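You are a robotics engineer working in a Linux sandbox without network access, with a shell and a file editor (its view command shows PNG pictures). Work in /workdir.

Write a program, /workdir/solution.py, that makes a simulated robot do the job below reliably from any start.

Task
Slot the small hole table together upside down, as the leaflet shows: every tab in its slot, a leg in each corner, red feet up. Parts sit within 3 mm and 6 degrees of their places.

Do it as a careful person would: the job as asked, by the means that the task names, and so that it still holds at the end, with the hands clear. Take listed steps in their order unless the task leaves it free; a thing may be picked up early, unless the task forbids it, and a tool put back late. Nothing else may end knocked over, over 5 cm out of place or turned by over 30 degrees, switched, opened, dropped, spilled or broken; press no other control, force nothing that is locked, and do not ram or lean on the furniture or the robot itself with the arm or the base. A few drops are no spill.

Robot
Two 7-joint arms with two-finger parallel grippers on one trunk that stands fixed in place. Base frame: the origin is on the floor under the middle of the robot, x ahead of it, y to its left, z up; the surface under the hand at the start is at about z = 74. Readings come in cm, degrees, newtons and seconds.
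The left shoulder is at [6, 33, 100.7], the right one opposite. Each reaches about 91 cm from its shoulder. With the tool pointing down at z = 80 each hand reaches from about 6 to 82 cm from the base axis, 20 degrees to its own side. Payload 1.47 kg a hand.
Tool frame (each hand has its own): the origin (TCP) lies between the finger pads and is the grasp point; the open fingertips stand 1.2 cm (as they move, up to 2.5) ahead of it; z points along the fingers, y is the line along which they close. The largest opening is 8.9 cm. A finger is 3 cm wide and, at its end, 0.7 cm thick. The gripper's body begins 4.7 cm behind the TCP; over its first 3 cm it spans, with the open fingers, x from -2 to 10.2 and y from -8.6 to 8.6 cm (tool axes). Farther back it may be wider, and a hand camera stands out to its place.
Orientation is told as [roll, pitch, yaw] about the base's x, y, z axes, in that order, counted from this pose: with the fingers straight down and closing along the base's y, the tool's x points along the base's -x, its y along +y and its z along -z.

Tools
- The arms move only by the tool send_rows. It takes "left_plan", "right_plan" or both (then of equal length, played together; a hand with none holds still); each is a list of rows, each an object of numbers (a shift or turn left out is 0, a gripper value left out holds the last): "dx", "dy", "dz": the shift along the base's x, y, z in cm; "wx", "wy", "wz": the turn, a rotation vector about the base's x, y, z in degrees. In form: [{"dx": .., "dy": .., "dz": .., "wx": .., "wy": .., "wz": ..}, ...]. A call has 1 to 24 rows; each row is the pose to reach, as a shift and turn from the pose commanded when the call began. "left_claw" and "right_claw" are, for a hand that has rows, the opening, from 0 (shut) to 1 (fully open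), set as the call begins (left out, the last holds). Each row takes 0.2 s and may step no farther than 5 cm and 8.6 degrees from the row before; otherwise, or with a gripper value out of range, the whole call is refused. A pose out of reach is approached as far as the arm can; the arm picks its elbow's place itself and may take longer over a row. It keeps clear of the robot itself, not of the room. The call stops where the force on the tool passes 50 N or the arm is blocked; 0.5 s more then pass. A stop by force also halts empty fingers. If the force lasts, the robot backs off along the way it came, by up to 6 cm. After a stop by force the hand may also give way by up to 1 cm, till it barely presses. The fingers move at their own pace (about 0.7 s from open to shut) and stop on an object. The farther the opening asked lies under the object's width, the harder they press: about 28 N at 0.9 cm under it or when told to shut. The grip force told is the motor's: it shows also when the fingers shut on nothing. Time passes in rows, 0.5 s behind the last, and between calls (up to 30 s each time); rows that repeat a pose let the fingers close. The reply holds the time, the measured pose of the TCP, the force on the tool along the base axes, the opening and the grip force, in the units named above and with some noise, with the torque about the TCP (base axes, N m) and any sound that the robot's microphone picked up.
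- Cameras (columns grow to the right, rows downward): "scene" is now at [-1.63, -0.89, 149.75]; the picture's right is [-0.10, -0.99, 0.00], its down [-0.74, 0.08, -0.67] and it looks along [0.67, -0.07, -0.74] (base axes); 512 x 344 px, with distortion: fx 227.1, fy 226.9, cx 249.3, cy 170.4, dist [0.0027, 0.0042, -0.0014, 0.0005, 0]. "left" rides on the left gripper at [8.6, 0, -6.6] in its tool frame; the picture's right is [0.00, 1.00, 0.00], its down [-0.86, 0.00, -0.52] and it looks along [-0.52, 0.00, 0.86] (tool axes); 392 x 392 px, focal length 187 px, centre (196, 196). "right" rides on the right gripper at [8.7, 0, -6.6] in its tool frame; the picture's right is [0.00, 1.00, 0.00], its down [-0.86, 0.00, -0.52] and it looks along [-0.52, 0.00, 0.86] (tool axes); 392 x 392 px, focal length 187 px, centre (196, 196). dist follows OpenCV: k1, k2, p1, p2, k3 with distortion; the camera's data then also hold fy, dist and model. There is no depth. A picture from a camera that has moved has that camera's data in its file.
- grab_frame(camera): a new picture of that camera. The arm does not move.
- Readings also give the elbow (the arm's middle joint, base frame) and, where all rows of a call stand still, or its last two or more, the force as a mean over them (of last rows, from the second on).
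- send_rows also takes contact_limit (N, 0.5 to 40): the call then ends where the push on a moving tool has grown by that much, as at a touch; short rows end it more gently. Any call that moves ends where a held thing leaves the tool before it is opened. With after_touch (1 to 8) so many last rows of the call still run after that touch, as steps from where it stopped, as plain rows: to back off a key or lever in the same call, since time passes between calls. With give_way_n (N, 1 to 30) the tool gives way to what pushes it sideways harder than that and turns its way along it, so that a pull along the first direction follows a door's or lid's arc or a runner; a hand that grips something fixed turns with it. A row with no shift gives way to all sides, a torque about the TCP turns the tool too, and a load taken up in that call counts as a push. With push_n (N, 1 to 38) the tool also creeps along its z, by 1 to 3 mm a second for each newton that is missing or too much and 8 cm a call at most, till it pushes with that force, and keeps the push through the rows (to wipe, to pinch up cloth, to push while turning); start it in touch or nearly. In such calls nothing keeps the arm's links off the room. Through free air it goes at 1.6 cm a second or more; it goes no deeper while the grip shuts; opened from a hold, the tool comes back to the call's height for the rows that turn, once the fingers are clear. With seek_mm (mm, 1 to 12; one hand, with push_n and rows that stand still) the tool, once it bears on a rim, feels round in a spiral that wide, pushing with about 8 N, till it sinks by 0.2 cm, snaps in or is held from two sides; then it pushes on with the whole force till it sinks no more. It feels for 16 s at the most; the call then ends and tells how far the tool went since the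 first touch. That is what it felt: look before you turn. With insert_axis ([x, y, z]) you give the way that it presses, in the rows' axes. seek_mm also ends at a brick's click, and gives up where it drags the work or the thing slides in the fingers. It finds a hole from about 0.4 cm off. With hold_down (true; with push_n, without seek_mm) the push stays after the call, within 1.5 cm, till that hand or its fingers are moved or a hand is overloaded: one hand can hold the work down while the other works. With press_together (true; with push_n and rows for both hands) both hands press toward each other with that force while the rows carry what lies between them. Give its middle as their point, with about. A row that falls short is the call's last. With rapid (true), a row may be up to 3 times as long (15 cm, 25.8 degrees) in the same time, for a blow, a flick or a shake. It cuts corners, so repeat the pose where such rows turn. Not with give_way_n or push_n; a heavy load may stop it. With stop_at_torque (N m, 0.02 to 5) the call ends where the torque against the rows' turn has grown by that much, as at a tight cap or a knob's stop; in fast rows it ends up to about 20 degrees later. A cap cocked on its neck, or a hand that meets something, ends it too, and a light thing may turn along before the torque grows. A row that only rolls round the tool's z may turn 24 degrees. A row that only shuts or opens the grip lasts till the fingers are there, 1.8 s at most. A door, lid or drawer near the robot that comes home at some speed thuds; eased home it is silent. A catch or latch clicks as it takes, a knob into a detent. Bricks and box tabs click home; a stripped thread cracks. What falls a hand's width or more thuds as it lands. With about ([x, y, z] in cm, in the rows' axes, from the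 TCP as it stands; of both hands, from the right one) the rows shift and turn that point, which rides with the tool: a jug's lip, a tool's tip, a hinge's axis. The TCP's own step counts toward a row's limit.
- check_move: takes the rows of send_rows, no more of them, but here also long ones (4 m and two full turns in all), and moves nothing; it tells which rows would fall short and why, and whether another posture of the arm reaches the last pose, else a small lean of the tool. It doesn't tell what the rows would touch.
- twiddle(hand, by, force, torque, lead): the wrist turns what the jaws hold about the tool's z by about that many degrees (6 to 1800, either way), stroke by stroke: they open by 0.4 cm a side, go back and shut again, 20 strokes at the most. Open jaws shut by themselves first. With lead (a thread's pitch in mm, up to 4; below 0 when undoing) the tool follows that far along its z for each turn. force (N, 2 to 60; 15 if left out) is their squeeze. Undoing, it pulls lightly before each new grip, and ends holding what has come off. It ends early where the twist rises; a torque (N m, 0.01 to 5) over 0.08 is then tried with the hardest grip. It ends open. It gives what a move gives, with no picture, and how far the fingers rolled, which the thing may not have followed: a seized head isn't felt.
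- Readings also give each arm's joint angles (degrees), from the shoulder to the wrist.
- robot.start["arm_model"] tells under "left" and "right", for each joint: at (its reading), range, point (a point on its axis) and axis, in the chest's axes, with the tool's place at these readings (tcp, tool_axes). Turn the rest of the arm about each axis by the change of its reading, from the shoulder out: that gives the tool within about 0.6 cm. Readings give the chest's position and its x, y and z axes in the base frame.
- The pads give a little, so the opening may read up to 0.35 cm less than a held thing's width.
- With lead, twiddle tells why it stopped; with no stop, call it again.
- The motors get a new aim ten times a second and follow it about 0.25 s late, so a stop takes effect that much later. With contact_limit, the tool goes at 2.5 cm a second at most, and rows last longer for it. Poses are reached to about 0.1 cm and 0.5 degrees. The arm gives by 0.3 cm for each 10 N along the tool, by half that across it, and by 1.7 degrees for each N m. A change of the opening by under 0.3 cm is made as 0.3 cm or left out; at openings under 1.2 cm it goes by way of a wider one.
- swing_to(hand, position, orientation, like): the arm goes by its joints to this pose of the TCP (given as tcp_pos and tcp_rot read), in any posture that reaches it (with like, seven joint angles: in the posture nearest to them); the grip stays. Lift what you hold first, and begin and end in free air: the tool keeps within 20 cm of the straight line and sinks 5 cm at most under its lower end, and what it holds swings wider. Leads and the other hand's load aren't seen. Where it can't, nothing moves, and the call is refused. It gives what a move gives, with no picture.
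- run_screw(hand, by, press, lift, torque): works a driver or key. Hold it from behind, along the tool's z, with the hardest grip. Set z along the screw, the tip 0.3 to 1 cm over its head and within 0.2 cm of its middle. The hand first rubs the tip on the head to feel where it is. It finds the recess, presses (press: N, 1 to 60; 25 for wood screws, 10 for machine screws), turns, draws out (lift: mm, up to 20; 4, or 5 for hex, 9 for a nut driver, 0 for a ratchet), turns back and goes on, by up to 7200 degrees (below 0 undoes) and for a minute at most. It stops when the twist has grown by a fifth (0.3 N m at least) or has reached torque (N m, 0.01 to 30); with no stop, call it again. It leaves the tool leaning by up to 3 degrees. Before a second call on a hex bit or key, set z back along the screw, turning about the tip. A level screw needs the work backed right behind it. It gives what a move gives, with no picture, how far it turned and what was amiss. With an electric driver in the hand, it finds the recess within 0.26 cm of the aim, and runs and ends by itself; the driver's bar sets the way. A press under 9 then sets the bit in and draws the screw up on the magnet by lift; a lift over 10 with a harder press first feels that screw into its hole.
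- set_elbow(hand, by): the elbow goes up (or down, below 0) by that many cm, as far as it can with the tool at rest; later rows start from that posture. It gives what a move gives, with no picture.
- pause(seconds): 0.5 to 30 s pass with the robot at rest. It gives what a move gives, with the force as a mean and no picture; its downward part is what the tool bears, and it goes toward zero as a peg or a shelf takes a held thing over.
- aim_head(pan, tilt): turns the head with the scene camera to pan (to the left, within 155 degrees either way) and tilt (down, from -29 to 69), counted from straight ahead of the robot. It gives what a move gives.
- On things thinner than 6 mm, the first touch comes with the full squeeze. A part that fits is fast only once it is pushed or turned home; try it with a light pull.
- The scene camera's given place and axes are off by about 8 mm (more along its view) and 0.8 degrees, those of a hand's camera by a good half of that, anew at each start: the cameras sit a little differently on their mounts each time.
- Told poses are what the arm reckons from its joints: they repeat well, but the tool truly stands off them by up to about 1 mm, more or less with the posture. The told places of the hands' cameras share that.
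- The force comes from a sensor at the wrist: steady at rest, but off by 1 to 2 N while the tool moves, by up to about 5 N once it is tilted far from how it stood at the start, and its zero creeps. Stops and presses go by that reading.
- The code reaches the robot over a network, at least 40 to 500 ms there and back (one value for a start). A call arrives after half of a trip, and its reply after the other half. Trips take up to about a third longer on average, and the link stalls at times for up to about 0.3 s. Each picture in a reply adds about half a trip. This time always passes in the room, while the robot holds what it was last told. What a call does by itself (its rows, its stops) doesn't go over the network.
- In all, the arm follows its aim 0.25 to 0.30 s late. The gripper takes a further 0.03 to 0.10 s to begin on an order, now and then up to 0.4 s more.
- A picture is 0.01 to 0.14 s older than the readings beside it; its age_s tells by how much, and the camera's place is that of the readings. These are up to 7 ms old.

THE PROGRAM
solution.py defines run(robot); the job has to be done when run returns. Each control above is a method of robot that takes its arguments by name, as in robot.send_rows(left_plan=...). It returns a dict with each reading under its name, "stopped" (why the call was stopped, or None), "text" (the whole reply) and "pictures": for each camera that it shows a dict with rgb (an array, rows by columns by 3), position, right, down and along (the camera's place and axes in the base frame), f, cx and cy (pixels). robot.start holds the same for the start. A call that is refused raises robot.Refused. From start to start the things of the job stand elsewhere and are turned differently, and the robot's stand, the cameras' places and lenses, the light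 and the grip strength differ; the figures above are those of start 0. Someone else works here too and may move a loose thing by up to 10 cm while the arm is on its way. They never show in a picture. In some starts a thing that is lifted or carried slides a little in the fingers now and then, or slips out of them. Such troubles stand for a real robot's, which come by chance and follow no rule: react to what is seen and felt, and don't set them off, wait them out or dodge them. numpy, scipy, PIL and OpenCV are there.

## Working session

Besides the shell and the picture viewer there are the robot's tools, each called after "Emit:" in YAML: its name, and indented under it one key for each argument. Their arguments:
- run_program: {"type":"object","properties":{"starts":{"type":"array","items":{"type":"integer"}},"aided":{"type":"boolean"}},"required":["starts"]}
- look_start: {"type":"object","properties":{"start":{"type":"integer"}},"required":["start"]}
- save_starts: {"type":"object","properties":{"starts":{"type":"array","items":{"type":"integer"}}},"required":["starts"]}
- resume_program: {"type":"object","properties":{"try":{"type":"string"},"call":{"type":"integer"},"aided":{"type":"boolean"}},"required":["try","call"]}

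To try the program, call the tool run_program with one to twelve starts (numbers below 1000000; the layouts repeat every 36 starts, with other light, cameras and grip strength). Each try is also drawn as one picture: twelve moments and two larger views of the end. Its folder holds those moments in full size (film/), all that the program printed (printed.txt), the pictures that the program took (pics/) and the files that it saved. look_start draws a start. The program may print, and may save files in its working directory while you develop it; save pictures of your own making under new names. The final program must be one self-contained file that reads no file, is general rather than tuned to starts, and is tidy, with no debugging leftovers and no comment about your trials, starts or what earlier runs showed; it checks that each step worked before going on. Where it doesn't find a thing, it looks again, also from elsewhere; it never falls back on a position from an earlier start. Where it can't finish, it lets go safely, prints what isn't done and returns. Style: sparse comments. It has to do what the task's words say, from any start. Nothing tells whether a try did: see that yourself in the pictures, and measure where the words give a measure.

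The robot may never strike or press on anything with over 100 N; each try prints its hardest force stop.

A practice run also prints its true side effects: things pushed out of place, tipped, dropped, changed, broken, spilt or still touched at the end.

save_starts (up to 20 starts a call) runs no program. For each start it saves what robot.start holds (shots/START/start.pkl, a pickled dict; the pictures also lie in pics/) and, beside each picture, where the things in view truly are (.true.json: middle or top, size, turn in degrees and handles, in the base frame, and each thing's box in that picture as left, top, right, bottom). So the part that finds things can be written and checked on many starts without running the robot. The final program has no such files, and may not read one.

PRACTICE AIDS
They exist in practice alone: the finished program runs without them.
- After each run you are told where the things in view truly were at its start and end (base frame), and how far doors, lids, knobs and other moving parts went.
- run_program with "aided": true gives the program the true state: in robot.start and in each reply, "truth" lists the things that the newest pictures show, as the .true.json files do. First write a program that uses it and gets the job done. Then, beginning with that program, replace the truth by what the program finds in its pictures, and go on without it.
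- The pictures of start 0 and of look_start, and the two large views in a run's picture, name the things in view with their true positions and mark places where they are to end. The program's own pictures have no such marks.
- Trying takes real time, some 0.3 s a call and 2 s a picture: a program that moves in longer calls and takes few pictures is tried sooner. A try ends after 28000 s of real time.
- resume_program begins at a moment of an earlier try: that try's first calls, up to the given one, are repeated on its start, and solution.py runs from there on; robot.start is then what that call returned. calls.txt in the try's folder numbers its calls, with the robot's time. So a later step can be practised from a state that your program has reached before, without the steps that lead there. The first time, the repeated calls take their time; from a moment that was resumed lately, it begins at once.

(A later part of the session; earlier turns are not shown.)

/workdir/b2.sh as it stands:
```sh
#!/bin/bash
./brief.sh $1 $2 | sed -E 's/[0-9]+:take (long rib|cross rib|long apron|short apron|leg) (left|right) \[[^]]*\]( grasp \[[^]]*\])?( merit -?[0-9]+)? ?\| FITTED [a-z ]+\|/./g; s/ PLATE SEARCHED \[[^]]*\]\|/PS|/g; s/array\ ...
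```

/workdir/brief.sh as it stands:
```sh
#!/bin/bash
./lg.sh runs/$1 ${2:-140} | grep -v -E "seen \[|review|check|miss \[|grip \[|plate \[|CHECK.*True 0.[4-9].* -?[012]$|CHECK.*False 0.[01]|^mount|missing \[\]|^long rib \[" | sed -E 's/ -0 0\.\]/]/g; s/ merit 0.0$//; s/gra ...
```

Emit:
run_program:
  starts: [1028,1029,1030,1033,1036,1037,1039,1040,1042,1043,1008,1010]

```text
start 1028: the program ran to its end; ended at 737 s after 511 calls; force stops 0; side effects: none; picture: runs/042_start1028/film.png
truly, at the start (base frame, cm): slotted hole plate middle [64.5, 10.4, 74.3], turned -84.0 degrees; long rib middle [62.0, 37.6, 76.9], turned 0.0 degrees; long apron middle [62.0, 34.2, 76.9], turned 0.0 degrees; long rib middle [62.0, 30.8, 76.9], turned 0.0 degrees; long apron middle [62.0, 27.4, 76.9], turned 0.0 degrees; cross rib middle [62.0, -8.4, 76.9], turned 0.0 degrees; short apron middle [62.0, -11.8, 76.9], turned 0.0 degrees; cross rib middle [62.0, -15.2, 76.9], turned 0.0 degrees; short apron middle [62.0, -18.6, 76.9], turned 0.0 degrees; square tube leg middle [53.8, -25.9, 79.5], turned 129.0 degrees; square tube leg middle [71.4, -25.9, 79.5], turned 109.0 degrees; square tube leg middle [46.9, 13.2, 79.5], turned 104.0 degrees; square tube leg middle [41.4, 6.0, 79.5], turned 92.0 degrees; knurled nut middle [52.6, -48.0, 74.8], turned -90.0 degrees
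truly, at the end (base frame, cm): slotted hole plate middle [64.5, 10.4, 74.3], turned -84.0 degrees; long rib middle [59.5, 9.8, 76.6], turned -84.0 degrees; long apron middle [55.0, 9.3, 76.6], turned -84.0 degrees; long rib middle [69.4, 10.9, 76.6], turned -84.0 degrees; long apron middle [73.9, 11.4, 76.6], turned -84.0 degrees; cross rib middle [65.3, 2.9, 76.6], turned 7.0 degrees; short apron middle [63.1, 22.4, 76.6], turned 6.0 degrees; cross rib middle [63.6, 17.9, 76.6], turned 6.0 degrees; short apron middle [65.8, -1.6, 76.6], turned 6.0 degrees; square tube leg middle [58.3, -0.1, 80.1], turned -174.0 degrees; square tube leg middle [72.8, 1.5, 80.1], turned -174.0 degrees; square tube leg middle [56.2, 19.3, 80.1], turned 97.0 degrees; square tube leg middle [70.7, 20.9, 80.1], turned 97.0 degrees; knurled nut middle [52.6, -48.0, 74.8], turned -90.0 degrees; knurled nut middle [52.6, -55.0, 74.8], turned -90.0 degrees; blue hose middle [48.5, 59.6, 74.5]
The table is assembled.

start 1029: the program ran to its end; ended at 817 s after 497 calls; force stops 0; side effects: none; picture: runs/042_start1029/film.png
truly, at the start (base frame, cm): slotted hole plate middle [64.1, 12.9, 74.3], turned -99.0 degrees; long rib middle [62.0, 42.6, 76.9], turned 0.0 degrees; long apron middle [62.0, 39.2, 76.9], turned 0.0 degrees; long rib middle [62.0, 35.8, 76.9], turned 0.0 degrees; long apron middle [62.0, 32.4, 76.9], turned 0.0 degrees; cross rib middle [62.0, -3.4, 76.9], turned 0.0 degrees; short apron middle [62.0, -6.8, 76.9], turned 0.0 degrees; cross rib middle [62.0, -10.2, 76.9], turned 0.0 degrees; short apron middle [62.0, -13.6, 76.9], turned 0.0 degrees; square tube leg middle [50.0, -21.3, 79.5], turned 57.0 degrees; square tube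 leg middle [76.9, -18.6, 79.5], turned -64.0 degrees; square tube leg middle [42.1, 23.1, 79.5], turned -150.0 degrees; square tube leg middle [47.3, 10.7, 79.5], turned -147.0 degrees
truly, at the end (base frame, cm): slotted hole plate middle [64.1, 12.9, 74.3], turned -99.0 degrees; long rib middle [59.1, 13.7, 76.6], turned -99.0 degrees; long apron middle [54.6, 14.4, 76.6], turned -99.0 degrees; long rib middle [69.0, 12.1, 76.6], turned -99.0 degrees; long apron middle [73.4, 11.4, 76.6], turned -99.0 degrees; cross rib middle [65.2, 20.3, 76.6], turned -9.0 degrees; short apron middle [62.2, 1.0, 76.6], turned -9.0 degrees; cross rib middle [62.8, 5.5, 76.6], turned -9.0 degrees; short apron middle [65.9, 24.8, 76.6], turned -9.0 degrees; square tube leg middle [72.7, 21.5, 80.1], turned 81.0 degrees; square tube leg middle [55.3, 4.4, 80.1], turned -99.0 degrees; square tube leg middle [69.6, 2.2, 80.1], turned 171.0 degrees; square tube leg middle [58.4, 23.7, 80.1], turned 171.0 degrees; knurled nut middle [52.6, -50.0, 74.8], turned -90.0 degrees; knurled nut middle [52.6, -43.0, 74.8], turned -90.0 degrees; blue hose middle [48.5, 64.5, 74.5]
The table is assembled.

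start 1030: the program ran to its end; ended at 1111 s after 623 calls; force stops 0; side effects: none; picture: runs/042_start1030/film.png
truly, at the start (base frame, cm): slotted hole plate middle [71.9, -1.8, 74.3], turned -77.0 degrees; long rib middle [72.0, 27.6, 76.9], turned 0.0 degrees; long apron middle [72.0, 24.2, 76.9], turned 0.0 degrees; long rib middle [72.0, 20.8, 76.9], turned 0.0 degrees; long apron middle [72.0, 17.4, 76.9], turned 0.0 degrees; cross rib middle [72.0, -18.4, 76.9], turned 0.0 degrees; short apron middle [72.0, -21.8, 76.9], turned 0.0 degrees; cross rib middle [72.0, -25.2, 76.9], turned 0.0 degrees; short apron middle [72.0, -28.6, 76.9], turned 0.0 degrees; square tube leg middle [54.1, -31.5, 79.5], turned 158.0 degrees; square tube leg middle [57.6, -24.5, 79.5], turned 170.0 degrees; square tube leg middle [54.9, 8.2, 79.5], turned 107.0 degrees; square tube leg middle [54.6, -2.5, 79.5], turned 164.0 degrees; blue hose middle [58.5, 49.5, 74.5]; yellow plug middle [69.4, 61.3, 75.0], turned -90.0 degrees; blue plug middle [69.7, 54.7, 74.8], turned -90.0 degrees
truly, at the end (base frame, cm): slotted hole plate middle [63.0, -1.5, 74.3], turned -76.0 degrees; long rib middle [58.1, -2.7, 76.6], turned -76.0 degrees; long apron middle [72.2, 0.8, 76.6], turned -76.0 degrees; long rib middle [67.8, -0.3, 76.6], turned -76.0 degrees; long apron middle [53.8, -3.8, 76.6], turned -76.0 degrees; cross rib middle [61.1, 5.8, 76.6], turned 14.0 degrees; short apron middle [60.1, 10.2, 76.6], turned 14.0 degrees; cross rib middle [64.8, -8.8, 76.6], turned 14.0 degrees; short apron middle [65.9, -13.2, 76.6], turned 14.0 degrees; square tube leg middle [72.3, -9.2, 80.1], turned -166.0 degrees; square tube leg middle [53.6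, 6.2, 80.1], turned 104.0 degrees; square tube leg middle [67.6, 9.7, 80.1], turned 104.0 degrees; square tube leg middle [58.3, -12.6, 80.1], turned -166.0 degrees; blue hose middle [58.5, 49.5, 74.5]
The table is assembled.

start 1033: the program ran to its end; ended at 817 s after 530 calls; force stops 0; side effects: none; picture: runs/042_start1033/film.png
truly, at the start (base frame, cm): slotted hole plate middle [67.0, 1.9, 74.3], turned -174.0 degrees; long rib middle [67.0, 27.6, 76.9], turned 0.0 degrees; long apron middle [67.0, 24.2, 76.9], turned 0.0 degrees; long rib middle [67.0, 20.8, 76.9], turned 0.0 degrees; long apron middle [67.0, 17.4, 76.9], turned 0.0 degrees; cross rib middle [67.0, -18.4, 76.9], turned 0.0 degrees; short apron middle [67.0, -21.8, 76.9], turned 0.0 degrees; cross rib middle [67.0, -25.2, 76.9], turned 0.0 degrees; short apron middle [67.0, -28.6, 76.9], turned 0.0 degrees; square tube leg middle [51.5, -28.1, 79.5], turned -156.0 degrees; square tube leg middle [79.8, -34.4, 79.5], turned -178.0 degrees; square tube leg middle [45.7, 14.2, 79.5], turned 150.0 degrees; square tube leg middle [71.1, -35.3, 79.5], turned 19.0 degrees; knurled nut middle [57.6, -58.0, 74.8], turned -90.0 degrees; pipe flange middle [65.4, -57.0, 74.9], turned -90.0 degrees; stop peg middle [73.6, -57.5, 77.5], turned -90.0 degrees
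truly, at the end (base frame, cm): slotted hole plate middle [60.0, -0.3, 74.3], turned -172.0 degrees; long rib middle [59.3, 4.7, 76.6], turned 8.0 degrees; long apron middle [61.3, -9.7, 76.6], turned 8.0 degrees; long rib middle [60.7, -5.2, 76.6], turned 8.0 degrees; long apron middle [58.7, 9.1, 76.6], turned 8.0 degrees; cross rib middle [52.5, -1.3, 76.6], turned 98.0 degrees; short apron middle [48.1, -1.9, 76.6], turned 98.0 degrees; cross rib middle [67.4, 0.7, 76.6], turned 97.0 degrees; short apron middle [71.9, 1.4, 76.6], turned 98.0 degrees; square tube leg middle [49.3, 5.6, 80.1], turned -82.0 degrees; square tube leg middle [70.6, -6.2, 80.1], turned -173.0 degrees; square tube leg middle [68.7, 8.2, 80.1], turned -172.0 degrees; square tube leg middle [51.3, -8.8, 80.1], turned 98.0 degrees; blue hose middle [53.5, 49.5, 74.5]; knurled nut middle [57.6, -58.0, 74.8], turned -90.0 degrees
The table is assembled.

start 1036: the program ran to its end; ended at 917 s after 515 calls; force stops 0; side effects: none; picture: runs/042_start1036/film.png
truly, at the start (base frame, cm): slotted hole plate middle [65.8, 7.2, 74.3], turned -94.0 degrees; long rib middle [67.0, 37.6, 76.9], turned 0.0 degrees; long apron middle [67.0, 34.2, 76.9], turned 0.0 degrees; long rib middle [67.0, 30.8, 76.9], turned 0.0 degrees; long apron middle [67.0, 27.4, 76.9], turned 0.0 degrees; cross rib middle [67.0, -8.4, 76.9], turned 0.0 degrees; short apron middle [67.0, -11.8, 76.9], turned 0.0 degrees; cross rib middle [67.0, -15.2, 76.9], turned 0.0 degrees; short apron middle [67.0, -18.6, 76.9], turned 0.0 degrees; square tube leg middle [53.2, -10.8, 79.5], turned -94.0 degrees; square tube leg middle [67.9, -26.9, 79.5], turned -171.0 degrees; square tube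 leg middle [49.0, 16.2, 79.5], turned -95.0 degrees; square tube leg middle [52.6, -18.8, 79.5], turned -1.0 degrees; knurled nut middle [57.6, -48.0, 74.8], turned -90.0 degrees; pipe flange middle [65.4, -47.0, 74.9], turned -90.0 degrees; stop peg middle [73.6, -47.5, 77.5], turned -90.0 degrees
truly, at the end (base frame, cm): slotted hole plate middle [65.8, 7.2, 74.3], turned -94.0 degrees; long rib middle [60.8, 7.7, 76.6], turned -94.0 degrees; long apron middle [75.3, 6.6, 76.6], turned -94.0 degrees; long rib middle [70.8, 6.9, 76.6], turned -94.0 degrees; long apron middle [56.3, 8.0, 76.6], turned 86.0 degrees; cross rib middle [66.4, 14.7, 76.6], turned -5.0 degrees; short apron middle [66.7, 19.2, 76.6], turned -5.0 degrees; cross rib middle [65.2, -0.2, 76.6], turned -4.0 degrees; short apron middle [64.9, -4.7, 76.6], turned -4.0 degrees; square tube leg middle [59.3, 17.6, 80.1], turned -95.0 degrees; square tube leg middle [72.3, -3.0, 80.1], turned -94.0 degrees; square tube leg middle [73.7, 16.4, 80.1], turned -4.0 degrees; square tube leg middle [57.8, -1.8, 80.1], turned -5.0 degrees; knurled nut middle [57.6, -48.0, 74.8], turned -90.0 degrees; blue hose middle [53.5, 59.6, 74.5]; knurled nut middle [57.6, -55.0, 74.8], turned -90.0 degrees
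The table is assembled.

start 1037: the program ran to its end; ended at 949 s after 541 calls; force stops 0; side effects: none; picture: runs/042_start1037/film.png
truly, at the start (base frame, cm): slotted hole plate middle [61.8, 11.8, 74.3], turned -9.0 degrees; long rib middle [62.0, 37.6, 76.9], turned 0.0 degrees; long apron middle [62.0, 34.2, 76.9], turned 0.0 degrees; long rib middle [62.0, 30.8, 76.9], turned 0.0 degrees; long apron middle [62.0, 27.4, 76.9], turned 0.0 degrees; cross rib middle [62.0, -8.4, 76.9], turned 0.0 degrees; short apron middle [62.0, -11.8, 76.9], turned 0.0 degrees; cross rib middle [62.0, -15.2, 76.9], turned 0.0 degrees; short apron middle [62.0, -18.6, 76.9], turned 0.0 degrees; square tube leg middle [51.0, -27.3, 79.5], turned -109.0 degrees; square tube leg middle [77.3, -25.7, 79.5], turned -68.0 degrees; square tube leg middle [42.8, 15.3, 79.5], turned -138.0 degrees; square tube leg middle [40.2, -3.7, 79.5], turned 148.0 degrees; blue plug middle [59.7, 54.3, 74.8], turned -90.0 degrees; blue hose middle [48.5, 59.6, 74.5]; knurled nut middle [52.6, -48.0, 74.8], turned -90.0 degrees
truly, at the end (base frame, cm): slotted hole plate middle [61.8, 11.8, 74.3], turned -9.0 degrees; long rib middle [61.0, 6.8, 76.6], turned -9.0 degrees; long apron middle [60.3, 2.4, 76.6], turned -9.0 degrees; long rib middle [62.6, 16.7, 76.6], turned -9.0 degrees; long apron middle [63.3, 21.2, 76.6], turned -9.0 degrees; cross rib middle [69.2, 10.6, 76.6], turned -99.0 degrees; short apron middle [73.7, 9.9, 76.6], turned -99.0 degrees; cross rib middle [54.4, 12.9, 76.6], turned -99.0 degrees; short apron middle [49.9, 13.6, 76.6], turned 81.0 degrees; square tube leg middle [53.3, 20.5, 80.1], turned -99.0 degrees; square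 tube leg middle [51.0, 6.1, 80.1], turned -99.0 degrees; square tube leg middle [72.6, 17.5, 80.1], turned -99.0 degrees; square tube leg middle [70.3, 3.1, 80.1], turned -98.0 degrees; knurled nut middle [52.6, -48.0, 74.8], turned -90.0 degrees; knurled nut middle [52.6, -55.0, 74.8], turned -90.0 degrees; blue hose middle [48.5, 59.6, 74.5]
Setback: the hand could not get to where it was going
The table is assembled.

start 1039: the program ran to its end; ended at 947 s after 635 calls; force stops 0; side effects: none; picture: runs/042_start1039/film.png
truly, at the start (base frame, cm): slotted hole plate middle [70.2, 5.7, 74.3], turned -88.0 degrees; long rib middle [72.0, 32.6, 76.9], turned 0.0 degrees; long apron middle [72.0, 29.2, 76.9], turned 0.0 degrees; long rib middle [72.0, 25.8, 76.9], turned 0.0 degrees; long apron middle [72.0, 22.4, 76.9], turned 0.0 degrees; cross rib middle [72.0, -13.4, 76.9], turned 0.0 degrees; short apron middle [72.0, -16.8, 76.9], turned 0.0 degrees; cross rib middle [72.0, -20.2, 76.9], turned 0.0 degrees; short apron middle [72.0, -23.6, 76.9], turned 0.0 degrees; square tube leg middle [70.6, -30.0, 79.5], turned -92.0 degrees; square tube leg middle [93.3, -24.5, 79.5], turned -70.0 degrees; square tube leg middle [53.0, 23.3, 79.5], turned 61.0 degrees; square tube leg middle [52.7, 7.6, 79.5], turned -89.0 degrees; blue hose middle [58.5, 54.6, 74.5]; blue plug middle [69.7, 49.3, 74.8], turned -90.0 degrees; knurled nut middle [62.6, -60.0, 74.8], turned -90.0 degrees
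truly, at the end (base frame, cm): slotted hole plate middle [61.0, 6.0, 74.3], turned -87.0 degrees; long rib middle [56.0, 5.8, 76.6], turned -87.0 degrees; long apron middle [51.5, 5.6, 76.6], turned -87.0 degrees; long rib middle [66.0, 6.2, 76.6], turned -87.0 degrees; long apron middle [70.5, 6.5, 76.6], turned -87.0 degrees; cross rib middle [61.3, -1.5, 76.6], turned 3.0 degrees; short apron middle [60.4, 18.0, 76.6], turned 3.0 degrees; cross rib middle [60.6, 13.5, 76.6], turned 3.0 degrees; short apron middle [61.5, -6.0, 76.6], turned 3.0 degrees; square tube leg middle [54.3, -4.2, 80.1], turned -87.0 degrees; square tube leg middle [53.2, 15.3, 80.1], turned -87.0 degrees; square tube leg middle [67.8, 16.1, 80.1], turned 3.0 degrees; square tube leg middle [68.7, -3.4, 80.1], turned 2.0 degrees; blue hose middle [58.5, 54.6, 74.5]; knurled nut middle [62.6, -53.0, 74.8], turned -90.0 degrees
The table is assembled.

start 1040: the program ran to its end; ended at 823 s after 505 calls; force stops 0; side effects: none; picture: runs/042_start1040/film.png
truly, at the start (base frame, cm): slotted hole plate middle [67.1, -6.3, 74.3], turned 80.0 degrees; long rib middle [67.0, 22.6, 76.9], turned 0.0 degrees; long apron middle [67.0, 19.2, 76.9], turned 0.0 degrees; long rib middle [67.0, 15.8, 76.9], turned 0.0 degrees; long apron middle [67.0, 12.4, 76.9], turned 0.0 degrees; cross rib middle [67.0, -23.4, 76.9], turned 0.0 degrees; short apron middle [67.0, -26.8, 76.9], turned 0.0 degrees; cross rib middle [67.0, -30.2, 76.9], turned 0.0 degrees; short apron middle [67.0, -33.6, 76.9], turned 0.0 degrees; square tube leg middle [81.1, -35.2, 79.5], turned 4.0 degrees; square tube leg middle [49.8, -35.6, 79.5], turned 120.0 degrees; square tube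 leg middle [54.0, -27.1, 79.5], turned -2.0 degrees; square tube leg middle [49.1, 3.7, 79.5], turned 170.0 degrees; blue hose middle [53.5, 44.6, 74.5]; blue plug middle [64.7, 39.3, 74.8], turned -90.0 degrees
truly, at the end (base frame, cm): slotted hole plate middle [67.1, -6.3, 74.3], turned 80.0 degrees; long rib middle [62.2, -5.5, 76.6], turned -100.0 degrees; long apron middle [57.7, -4.7, 76.6], turned -100.0 degrees; long rib middle [72.0, -7.2, 76.6], turned 80.0 degrees; long apron middle [76.5, -8.0, 76.6], turned 80.0 degrees; cross rib middle [68.4, 1.0, 76.6], turned -10.0 degrees; short apron middle [65.0, -18.2, 76.6], turned -10.0 degrees; cross rib middle [65.8, -13.7, 76.6], turned -10.0 degrees; short apron middle [69.2, 5.5, 76.6], turned -10.0 degrees; square tube leg middle [76.0, 2.0, 80.1], turned -10.0 degrees; square tube leg middle [61.6, 4.6, 80.1], turned 170.0 degrees; square tube leg middle [72.5, -17.2, 80.1], turned 79.0 degrees; square tube leg middle [58.2, -14.7, 80.1], turned -100.0 degrees; blue hose middle [53.5, 44.6, 74.5]; knurled nut middle [57.6, -63.0, 74.8], turned -90.0 degrees
The table is assembled.

start 1042: the program ran to its end; ended at 1103 s after 594 calls; force stops 0; side effects: none; picture: runs/042_start1042/film.png
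truly, at the start (base frame, cm): slotted hole plate middle [65.9, 5.7, 74.3], turned -101.0 degrees; long rib middle [67.0, 32.6, 76.9], turned 0.0 degrees; long apron middle [67.0, 29.2, 76.9], turned 0.0 degrees; long rib middle [67.0, 25.8, 76.9], turned 0.0 degrees; long apron middle [67.0, 22.4, 76.9], turned 0.0 degrees; cross rib middle [67.0, -13.4, 76.9], turned 0.0 degrees; short apron middle [67.0, -16.8, 76.9], turned 0.0 degrees; cross rib middle [67.0, -20.2, 76.9], turned 0.0 degrees; short apron middle [67.0, -23.6, 76.9], turned 0.0 degrees; square tube leg middle [51.6, -23.1, 79.5], turned 109.0 degrees; square tube leg middle [78.6, -29.7, 79.5], turned 20.0 degrees; square tube leg middle [49.2, -16.0, 79.5], turned 74.0 degrees; square tube leg middle [48.7, -3.0, 79.5], turned -77.0 degrees; blue hose middle [53.5, 54.6, 74.5]; knurled nut middle [57.6, -60.0, 74.8], turned -90.0 degrees; knurled nut middle [57.6, -53.0, 74.8], turned -90.0 degrees
truly, at the end (base frame, cm): slotted hole plate middle [58.8, 4.8, 74.3], turned -100.0 degrees; long rib middle [53.9, 5.7, 76.6], turned -100.0 degrees; long apron middle [68.2, 3.2, 76.6], turned -100.0 degrees; long rib middle [63.7, 4.0, 76.6], turned -100.0 degrees; long apron middle [49.4, 6.5, 76.6], turned -100.0 degrees; cross rib middle [60.1, 12.2, 76.6], turned -10.0 degrees; short apron middle [60.9, 16.6, 76.6], turned -10.0 degrees; cross rib middle [57.5, -2.6, 76.6], turned -10.0 degrees; short apron middle [56.7, -7.0, 76.6], turned -10.0 degrees; square tube leg middle [53.3, 15.6, 80.1], turned 170.0 degrees; square tube leg middle [50.0, -3.6, 80.1], turned -10.0 degrees; square tube leg middle [67.7, 13.1, 80.1], turned 80.0 degrees; square tube leg middle [64.3, -6.0,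 80.1], turned -99.0 degrees; blue hose middle [53.5, 54.6, 74.5]; knurled nut middle [57.6, -53.0, 74.8], turned -90.0 degrees; knurled nut middle [57.6, -60.0, 74.8], turned -90.0 degrees
The table is assembled.

start 1043: the program ran to its end; ended at 802 s after 499 calls; force stops 0; side effects: none; picture: runs/042_start1043/film.png
truly, at the start (base frame, cm): slotted hole plate middle [69.1, 11.8, 74.3], turned -84.0 degrees; long rib middle [67.0, 37.6, 76.9], turned 0.0 degrees; long apron middle [67.0, 34.2, 76.9], turned 0.0 degrees; long rib middle [67.0, 30.8, 76.9], turned 0.0 degrees; long apron middle [67.0, 27.4, 76.9], turned 0.0 degrees; cross rib middle [67.0, -8.4, 76.9], turned 0.0 degrees; short apron middle [67.0, -11.8, 76.9], turned 0.0 degrees; cross rib middle [67.0, -15.2, 76.9], turned 0.0 degrees; short apron middle [67.0, -18.6, 76.9], turned 0.0 degrees; square tube leg middle [52.2, -4.4, 79.5], turned 83.0 degrees; square tube leg middle [52.0, -12.3, 79.5], turned 22.0 degrees; square tube leg middle [47.9, 17.7, 79.5], turned 78.0 degrees; square tube leg middle [48.1, 8.0, 79.5], turned 167.0 degrees
truly, at the end (base frame, cm): slotted hole plate middle [69.1, 11.8, 74.3], turned -84.0 degrees; long rib middle [64.2, 11.2, 76.6], turned -84.0 degrees; long apron middle [59.7, 10.7, 76.6], turned -84.0 degrees; long rib middle [74.1, 12.3, 76.6], turned -84.0 degrees; long apron middle [78.6, 12.8, 76.6], turned -84.0 degrees; cross rib middle [68.4, 19.2, 76.6], turned 6.0 degrees; short apron middle [67.9, 23.7, 76.6], turned 6.0 degrees; cross rib middle [69.9, 4.3, 76.6], turned 6.0 degrees; short apron middle [70.4, -0.2, 76.6], turned 6.0 degrees; square tube leg middle [60.8, 20.8, 80.1], turned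 96.0 degrees; square tube leg middle [77.4, 2.8, 80.1], turned 96.0 degrees; square tube leg middle [63.0, 1.3, 80.1], turned 96.0 degrees; square tube leg middle [75.3, 22.3, 80.1], turned -84.0 degrees; knurled nut middle [57.6, -48.0, 74.8], turned -90.0 degrees; blue hose middle [53.5, 59.6, 74.5]; knurled nut middle [57.6, -55.0, 74.8], turned -90.0 degrees
The table is assembled.

start 1008: the program ran to its end; ended at 1092 s after 597 calls; force stops 0; side effects: none; picture: runs/042_start1008/film.png
truly, at the start (base frame, cm): slotted hole plate middle [75.1, -0.9, 74.3], turned -93.0 degrees; long rib middle [72.0, 27.6, 76.9], turned 0.0 degrees; long apron middle [72.0, 24.2, 76.9], turned 0.0 degrees; long rib middle [72.0, 20.8, 76.9], turned 0.0 degrees; long apron middle [72.0, 17.4, 76.9], turned 0.0 degrees; cross rib middle [72.0, -18.4, 76.9], turned 0.0 degrees; short apron middle [72.0, -21.8, 76.9], turned 0.0 degrees; cross rib middle [72.0, -25.2, 76.9], turned 0.0 degrees; short apron middle [72.0, -28.6, 76.9], turned 0.0 degrees; square tube leg middle [58.9, -9.7, 79.5], turned -29.0 degrees; square tube leg middle [74.3, -34.4, 79.5], turned -100.0 degrees; square tube leg middle [55.0, -3.3, 79.5], turned 96.0 degrees; square tube leg middle [51.7, -15.0, 79.5], turned 135.0 degrees; blue hose middle [58.5, 49.6, 74.5]; yellow plug middle [69.4, 61.3, 75.0], turned -90.0 degrees; blue plug middle [69.7, 54.7, 74.8], turned -90.0 degrees
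truly, at the end (base frame, cm): slotted hole plate middle [60.0, 0.0, 74.3], turned -94.0 degrees; long rib middle [65.0, -0.3, 76.6], turned -94.0 degrees; long apron middle [69.5, -0.7, 76.6], turned -94.0 degrees; long rib middle [55.0, 0.4, 76.6], turned -94.0 degrees; long apron middle [50.5, 0.8, 76.6], turned -94.0 degrees; cross rib middle [60.5, 7.5, 76.6], turned -4.0 degrees; short apron middle [59.0, -12.0, 76.6], turned -4.0 degrees; cross rib middle [59.4, -7.4, 76.6], turned -5.0 degrees; short apron middle [60.9, 12.0, 76.6], turned -4.0 degrees; square tube leg middle [66.4, -10.3, 80.1], turned -5.0 degrees; square tube leg middle [53.5, 10.4, 80.1], turned -95.0 degrees; square tube leg middle [51.9, -9.1, 80.1], turned 85.0 degrees; square tube leg middle [68.0, 9.2, 80.1], turned 175.0 degrees; blue hose middle [58.5, 49.6, 74.5]
The table is assembled.

start 1010: the program ran to its end; ended at 749 s after 500 calls; force stops 0; side effects: none; picture: runs/042_start1010/film.png
truly, at the start (base frame, cm): slotted hole plate middle [54.7, 6.8, 74.3], turned -91.0 degrees; long rib middle [57.0, 32.6, 76.9], turned 0.0 degrees; long apron middle [57.0, 29.2, 76.9], turned 0.0 degrees; long rib middle [57.0, 25.8, 76.9], turned 0.0 degrees; long apron middle [57.0, 22.4, 76.9], turned 0.0 degrees; cross rib middle [57.0, -13.4, 76.9], turned 0.0 degrees; short apron middle [57.0, -16.8, 76.9], turned 0.0 degrees; cross rib middle [57.0, -20.2, 76.9], turned 0.0 degrees; short apron middle [57.0, -23.6, 76.9], turned 0.0 degrees; square tube leg middle [71.4, -32.5, 79.5], turned -6.0 degrees; square tube leg middle [38.3, -8.7, 79.5], turned 50.0 degrees; square tube leg middle [39.4, 23.1, 79.5], turned -42.0 degrees; square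 tube leg middle [38.0, 3.9, 79.5], turned -76.0 degrees; stop peg middle [63.6, -52.5, 77.5], turned -90.0 degrees; pipe flange middle [55.4, -52.0, 74.9], turned -90.0 degrees; knurled nut middle [47.6, -53.0, 74.8], turned -90.0 degrees
truly, at the end (base frame, cm): slotted hole plate middle [54.7, 6.8, 74.3], turned -91.0 degrees; long rib middle [49.7, 6.9, 76.6], turned -91.0 degrees; long apron middle [45.2, 7.0, 76.6], turned -91.0 degrees; long rib middle [59.7, 6.7, 76.6], turned -91.0 degrees; long apron middle [64.3, 6.5, 76.6], turned -91.0 degrees; cross rib middle [54.5, -0.7, 76.6], turned -1.0 degrees; short apron middle [54.4, -5.2, 76.6], turned -2.0 degrees; cross rib middle [54.9, 14.3, 76.6], turned -2.0 degrees; short apron middle [55.0, 18.8, 76.6], turned -1.0 degrees; square tube leg middle [47.6, 16.7, 80.1], turned -1.0 degrees; square tube leg middle [61.8, -3.2, 80.1], turned 88.0 degrees; square tube leg middle [47.2, -2.8, 80.1], turned -91.0 degrees; square tube leg middle [62.3, 16.3, 80.1], turned -92.0 degrees; blue hose middle [43.5, 54.5, 74.5]; knurled nut middle [47.6, -53.0, 74.8], turned -90.0 degrees; knurled nut middle [47.6, -60.0, 74.8], turned -90.0 degrees
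The table is assembled.
```

```bash
cd /workdir; for s in 1028 1029 1030 1033 1036 1037 1039 1040 1042 1043 1008 1010; do echo -n "$s: "; ./b2.sh 042_start$s | cut -c1-700; done; ls runs/042_start1028 | grep -v pkl; cat tab.py | head -30
```

```text
1028: .....236:park at [44 -5 85 45]|take leg left [46 13 85 103] |.......495:PS|DONE|
1029: ............482:DONE|
1030: .84:drag to [61 -1 74 103]|park at [57 32 85 135]|take leg left [54 8 84 107] |101:drag to [61 -1 74 103]|park at [53 18 85 90]|take leg left [54 -2 84 73] |117:drag to [61 -1 74 103]|take long rib left [67 -2 79 103] | dragged [57 -2 78 103 25 -0] T [0 -0 0] w 0 |......391:park at [71 36 85 135]|take leg left [53 18 85 90] |.....573: CHECK long apron True 0 -9|584:STRAIGHTEN long apron 12|608:DONE|
1033: .83:drag to [56 -1 74 5]|take long rib left [66 6 79 -174] | dragged [56 4 77 -172 25 -0] T [0 -0 0] w 0 |PS|...........515:DONE|
1036: .......318:park at [55 -36 85 90]|take leg right [67 -26 85 99] |.....499:DONE|
1037: .......313:park at [45 31 85 135]|take leg left [42 15 84 132] |....464:take leg right [50 -27 85 162] merit -0| SHORT of [54 19 90 -98 14 0.] joints [20 48 40 68 -23 59 -24] at [54 19 91 -98 14 -0] T [0 0|TROUBLE the hand could not get to where it was going|489:park at [45 -6 85 180]|.526:DONE|
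1039: .87:drag to [60 5 74 91]|park at [56 -14 85 135]|take leg left [52 7 84 89] |102:drag to [60 5 74 91]|take long rib left [65 5 79 91] | dragged [55 5 78 92 25 -0] T [-0 -0 0] w 0 |..206:park at [54 -28 85 90]|take leg right [70 -29 85 174] |...345:park at [54 -18 85 180]|take leg right [56 -14 85 135] |.400:park at [56 33 85 90]|take leg left [53 23 84 150] |.....585: CHECK long apron True 0 -9|596:STRAIGHTEN long apron 8|619:DONE|
1040: ............490:DONE|
1042: .82:drag to [57 4 74 78]|park at [59 -32 85 90]|take leg right [48 -3 84 -166] |99:drag to [57 4 74 78]|take long rib left [61 6 79 78] | dragged [53 5 78 79 24 -0] T [0 -0 0] w 0 |......364:park at [51 -36 85 135]|take leg right [59 -32 85 90] |..452:take leg right [51 -23 84 110] |PS|PS| FITTED leg|484:take leg right [51 -36 85 135] |PS| FITTED leg|.545: CHECK short apron True 0 9|556:STRAIGHTEN short apron 3|579:DONE|
1043: ............484:DONE|
1008: .83:drag to [59 0 74 86]|park at [55 -26 85 135]|take leg right [55 -3 84 -175] |101:drag to [59 0 74 86]|park at [57 -36 85 135]|take leg right [58 -9 85 150] |118:drag to [59 0 74 86]|park at [55 -18 85 180]|take leg right [51 -14 84 135] |134:drag to [59 0 74 86]|take long rib right [70 -0 79 -93] merit -0| dragged [54 0 78 -93 25 0] T [-0 -0 -0] w 0 |......401:park at [65 -44 85 135]|take leg right [55 -18 84 -179] |.....PS|581:DONE|
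1010: ............485:DONE|
calls.txt
film
film.png
log.txt
pics
printed.txt
solution.py
import json,pickle,glob
for s in range(36):
    th={}
    for c in ['scene','left','right']:
        for t in json.load(open(f'shots/{s}/pics/000_{c}.true.json'))['things']:
            th[(t['name'],tuple(t['centre']))]=t
    d=pickle.load(open(f'shots/{s}/start.pkl','rb'))
    print('---',s,d['left_tcp_pos'],d['right_tcp_pos'],d['text'].split('\n')[-1], d['pictures']['scene']['position'],d['pictures']['scene']['f'],d['pictures']['left']['f'],d['pictures']['right']['f'])
    out=[]
    for (n,c),t in th.items():
        if any(k in n for k in ['rib','apron','leg','hole plate']):
            out.append(f"{''.join(w[0] for w in n.split())}{list(c)}{t['yaw']:.0f}"+(f"{t['size']}" if 'plate' in n else ''))
    print('  ',' '.join(out).replace(', ',','))
```

```bash
cd /workdir && sed -n '/== call 464/,/== call 50/p' runs/042_start1037/log.txt | cut -c1-230 | head -50; echo; sed -n '/== call 452/,/== call 5[1-9]/p' runs/042_start1042/log.txt | cut -c1-200 | head -70
```

```text
== call 464
take leg right [ 50.92 -27.27  85.   162.68  -0.     0.  ] grasp [ 0.   0.  -1.4  0.  15.   0. ] merit -0.0
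   seen [ 0.    0.05  0.   -2.24 -0.    0.  ] 0.78 56
   seen [-0.05 -0.01 -0.   -0.62 -0.    0.  ] 0.71 51
   gripped 0.5 [ 50.82 -27.21  83.65 160.2   14.8   -0.2 ] F [-0.5 -1.   0.6] T [ 0.16 -0.04  0.05] w 4.0 
   gripped 0.5 [ 50.82 -27.21  83.65 160.2   14.8   -0.2 ] F [-0.5 -1.   0.6] T [ 0.16 -0.04  0.05] w 4.0 
   SHORT of [ 54.09  19.07  90.35 -98.77  14.8    0.  ] joints [ 20.4  48.9  40.1  68.5 -23.9  59.1 -24.8] at [ 54.14  19.    91.11 -98.7   14.9   -0.1 ] F [-0.8 -1.7  7. ] T [0.02 0.17 0.01] w 4.0 
TROUBLE the hand could not get to where it was going
   plate [ 61.72  11.78  74.62 171.1 ] 0.7 3414
   check long rib True 0.63 0
   check long rib True 0.71 0
   check cross rib True 0.67 0
   check cross rib True 0.59 0
   check long apron True 0.61 0
   check long apron True 0.53 0
   check short apron True 0.64 0
   check short apron True 0.54 0
   check leg True 0.65 0
   check leg True 0.74 0
   check leg True 0.66 0
== call 489
park at [ 45.73  -6.21  85.   180.    -0.     0.  ]
   down [  45.61   -6.14   86.02 -180.     14.8    -0.1 ] F [-0.8 -0.7 -2.1] T [ 0.11 -0.06  0.03] w 4.0 stopped in row 14 (right hand): the force on the tool changed by as much as was asked; the commanded pose now 
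== call 494
take leg left [ 45.73  -6.21  85.   180.    -0.     0.  ] grasp [ 0.   0.  -1.4  0.  15.   0. ] merit 0.0
   seen [-0.1   0.04 -0.    0.98 -0.    0.  ] 0.79 57
   seen [ 0.02 -0.   -0.    0.   -0.    0.  ] 0.72 52
   gripped -0.1 [  45.77   -6.34   83.62 -178.8    14.9     0.2 ] F [-0.1 -0.1  0.7] T [ 0.03 -0.01  0.01] w 4.0 
   gripped -0.1 [  45.77   -6.34   83.62 -178.8    14.9     0.2 ] F [-0.1 -0.1  0.7] T [ 0.03 -0.01  0.01] w 4.0 
   grip [ 0.03  0.08 -0.02  0.4   0.6  -0.37] 0.74 53
   plate [ 61.81  11.74  74.63 171.22] 0.85 680
   miss [ 0.19  0.15 -0.    0.23  0.6  -0.57]
   down [ 53.99  19.17  88.73 171.    14.9   -0.2 ] F [-0.4 -0.5 -1.9] T [0.06 0.   0.01] w 4.0 stopped in row 14 (left hand): the force on the tool changed by as much as was asked; the commanded pose now l
   SAG -0.02
   grip [-0.    0.03 -0.02  0.04 -0.28 -0.08] 0.69 50
   plate [ 61.84  11.73  74.62 171.22] 0.81 614
   miss [ 0.06 -0.01 -0.05  0.21 -0.09 -0.07]
      [-0.02 -0.02  5.29  0.21 -0.09 -0.07] F [ 0.08  0.11 -0.2 ] aim 5.2 
      [-0.02 -0.04  4.81  0.21 -0.09 -0.07] F [0.1  0.02 0.  ] aim 4.75 
      [-0.01 -0.04  4.3   0.21 -0.09 -0.07] F [ 0.21 -0.07 -0.1 ] aim 4.25 
      [-0.02 -0.01  0.17  0.19 -0.09  0.03] F [-0.03  0.2   0.  ] aim 0.15 
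      [-0.03 -0.02 -0.04  0.19 -0.09  0.03] F [ 0.21 -0.07  1.6 ] aim -0.11 
      [-0.05 -0.01 -0.04  0.19 -0.09  0.03] F [ 2.14 -0.78  7.6 ] aim -0.3 
   FITTED leg
   plate [ 61.84  11.76  74.66 171.18] 0.81 822
   CHECK leg True 0.72 0
== call 526
   plate [ 61.83  11.74  74.64 171.2 ] 0.8 4410
   check long rib True 0.66 0
   check long rib True 0.68 0

== call 452
take leg right [ 51.57 -23.12  84.98 110.29  -0.     0.  ] grasp [ 0.   0.  -1.4  0.  15.   0. ] merit 0.0
   seen [-0.02  0.04 -0.   -1.   -0.    0.  ] 0.71 51
   seen [-0.    0.04 -0.    0.71 -0.    0.  ] 0.74 53
   gripped 0.3 [ 51.59 -23.12  83.68 109.5   15.     0.2 ] F [-0.5  0.4 -0.1] T [ 0.09 -0.01  0.02] w 4.02 
   gripped 0.3 [ 51.59 -23.12  83.68 109.5   15.     0.2 ] F [-0.5  0.4 -0.1] T [ 0.09 -0.01  0.02] w 4.02 
   grip [ 0.14  0.05  0.02 -0.18  0.5   0.12] 0.61 44
   plate [58.8   4.76 74.65 80.13] 0.62 586
   PLATE SEARCHED [58.8   4.76 74.65 80.14 -0.    0.  ]
   miss [-0.   -0.01  0.04 -0.31  0.4   0.12]
   down [ 54.29  14.49  88.79 170.    14.8    0.  ] F [ 0.   0.1 -2.4] T [0.02 0.02 0.  ] w 4.02 stopped in row 15 (right hand): the force on the tool changed by as much as was asked; the commanded po
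   SAG 0.01
   grip [ 0.   -0.02 -0.   -0.12  0.13 -0.12] 0.62 45
   plate [58.82  4.76 74.64 80.17] 0.63 554
   PLATE SEARCHED [58.82  4.76 74.65 80.16 -0.    0.  ]
   miss [-0.04 -0.05 -0.02  0.22 -0.06  0.1 ]
      [-0.03 -0.04  5.18  0.22 -0.06  0.1 ] F [-0.1  -0.02  0.  ] aim 5.2 
      [-0.03 -0.03  4.74  0.22 -0.06  0.1 ] F [ 0.12 -0.08 -0.2 ] aim 4.75 
      [-0.03 -0.06  4.25  0.22 -0.06  0.1 ] F [0. 0. 0.] aim 4.25 
      [ 0.03  0.    0.11  0.22 -0.06  0.1 ] F [-0.05 -0.31 -0.1 ] aim 0.15 
      [ 0.02 -0.03  0.01  0.22 -0.06  0.1 ] F [0.41 0.58 2.8 ] aim -0.12 
      [ 0.02 -0.03  0.01  0.22  0.04  0.1 ] F [0.78 1.35 5.9 ] aim -0.25 
   FITTED leg
   plate [58.81  4.74 74.64 80.22] 0.7 877
   CHECK leg True 0.74 0
== call 484
take leg right [ 51.9  -36.38  85.   135.    -0.     0.  ] grasp [ 0.   0.  -1.4  0.  15.   0. ] merit 0.0
   seen [ 0.04  0.13 -0.    1.32 -0.    0.  ] 0.76 55
   seen [-0.02 -0.02 -0.   -0.38 -0.    0.  ] 0.71 51
   gripped 0.4 [ 51.86 -36.43  83.55 136.6   14.9    0.3 ] F [-0.4 -0.3 -0.5] T [-0.01 -0.04  0.01] w 4.02 
   gripped 0.4 [ 51.86 -36.43  83.55 136.6   14.9    0.3 ] F [-0.4 -0.3 -0.5] T [-0.01 -0.04  0.01] w 4.02 
   grip [-0.03  0.06 -0.   -0.07  0.24 -0.15] 0.65 47
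   plate [58.81  4.76 74.63 80.17] 0.63 424
   PLATE SEARCHED [58.81  4.75 74.63 80.17 -0.    0.  ]
   miss [-0.05  0.06 -0.02  0.11  0.34 -0.35]
   down [ 63.59  -4.95  88.65 170.3   14.9   -0.1 ] F [ 0.   0.  -2.3] T [-0.05 -0.02  0.01] w 4.02 stopped in row 14 (right hand): the force on the tool changed by as much as was asked; the commanded
   SAG -0.01
   grip [ 0.09 -0.    0.01 -0.11  0.51 -0.06] 0.56 40
   plate [58.82  4.77 74.63 80.18] 0.68 407
   miss [ 0.07  0.04  0.06 -0.06  0.34  0.18]
      [-0.03 -0.03  5.13 -0.09 -0.16  0.28] F [ 0.02 -0.1   0.  ] aim 5.2 
      [ 0.02 -0.02  4.74 -0.09 -0.16  0.28] F [0. 0. 0.] aim 4.75 
      [-0.01 -0.04  4.23 -0.09 -0.16  0.28] F [-0.2  -0.03 -0.1 ] aim 4.25 
      [-0.02 -0.06  0.09  0.14 -0.16  0.18] F [0.1  0.02 0.  ] aim 0.15 
      [-0.09 -0.09  0.02  0.16  0.04  0.08] F [0.44 0.38 4.1 ] aim -0.11 
   FITTED leg
   plate [58.8   4.75 74.66 80.21] 0.73 612
   CHECK leg True 0.46 0
== call 514
```

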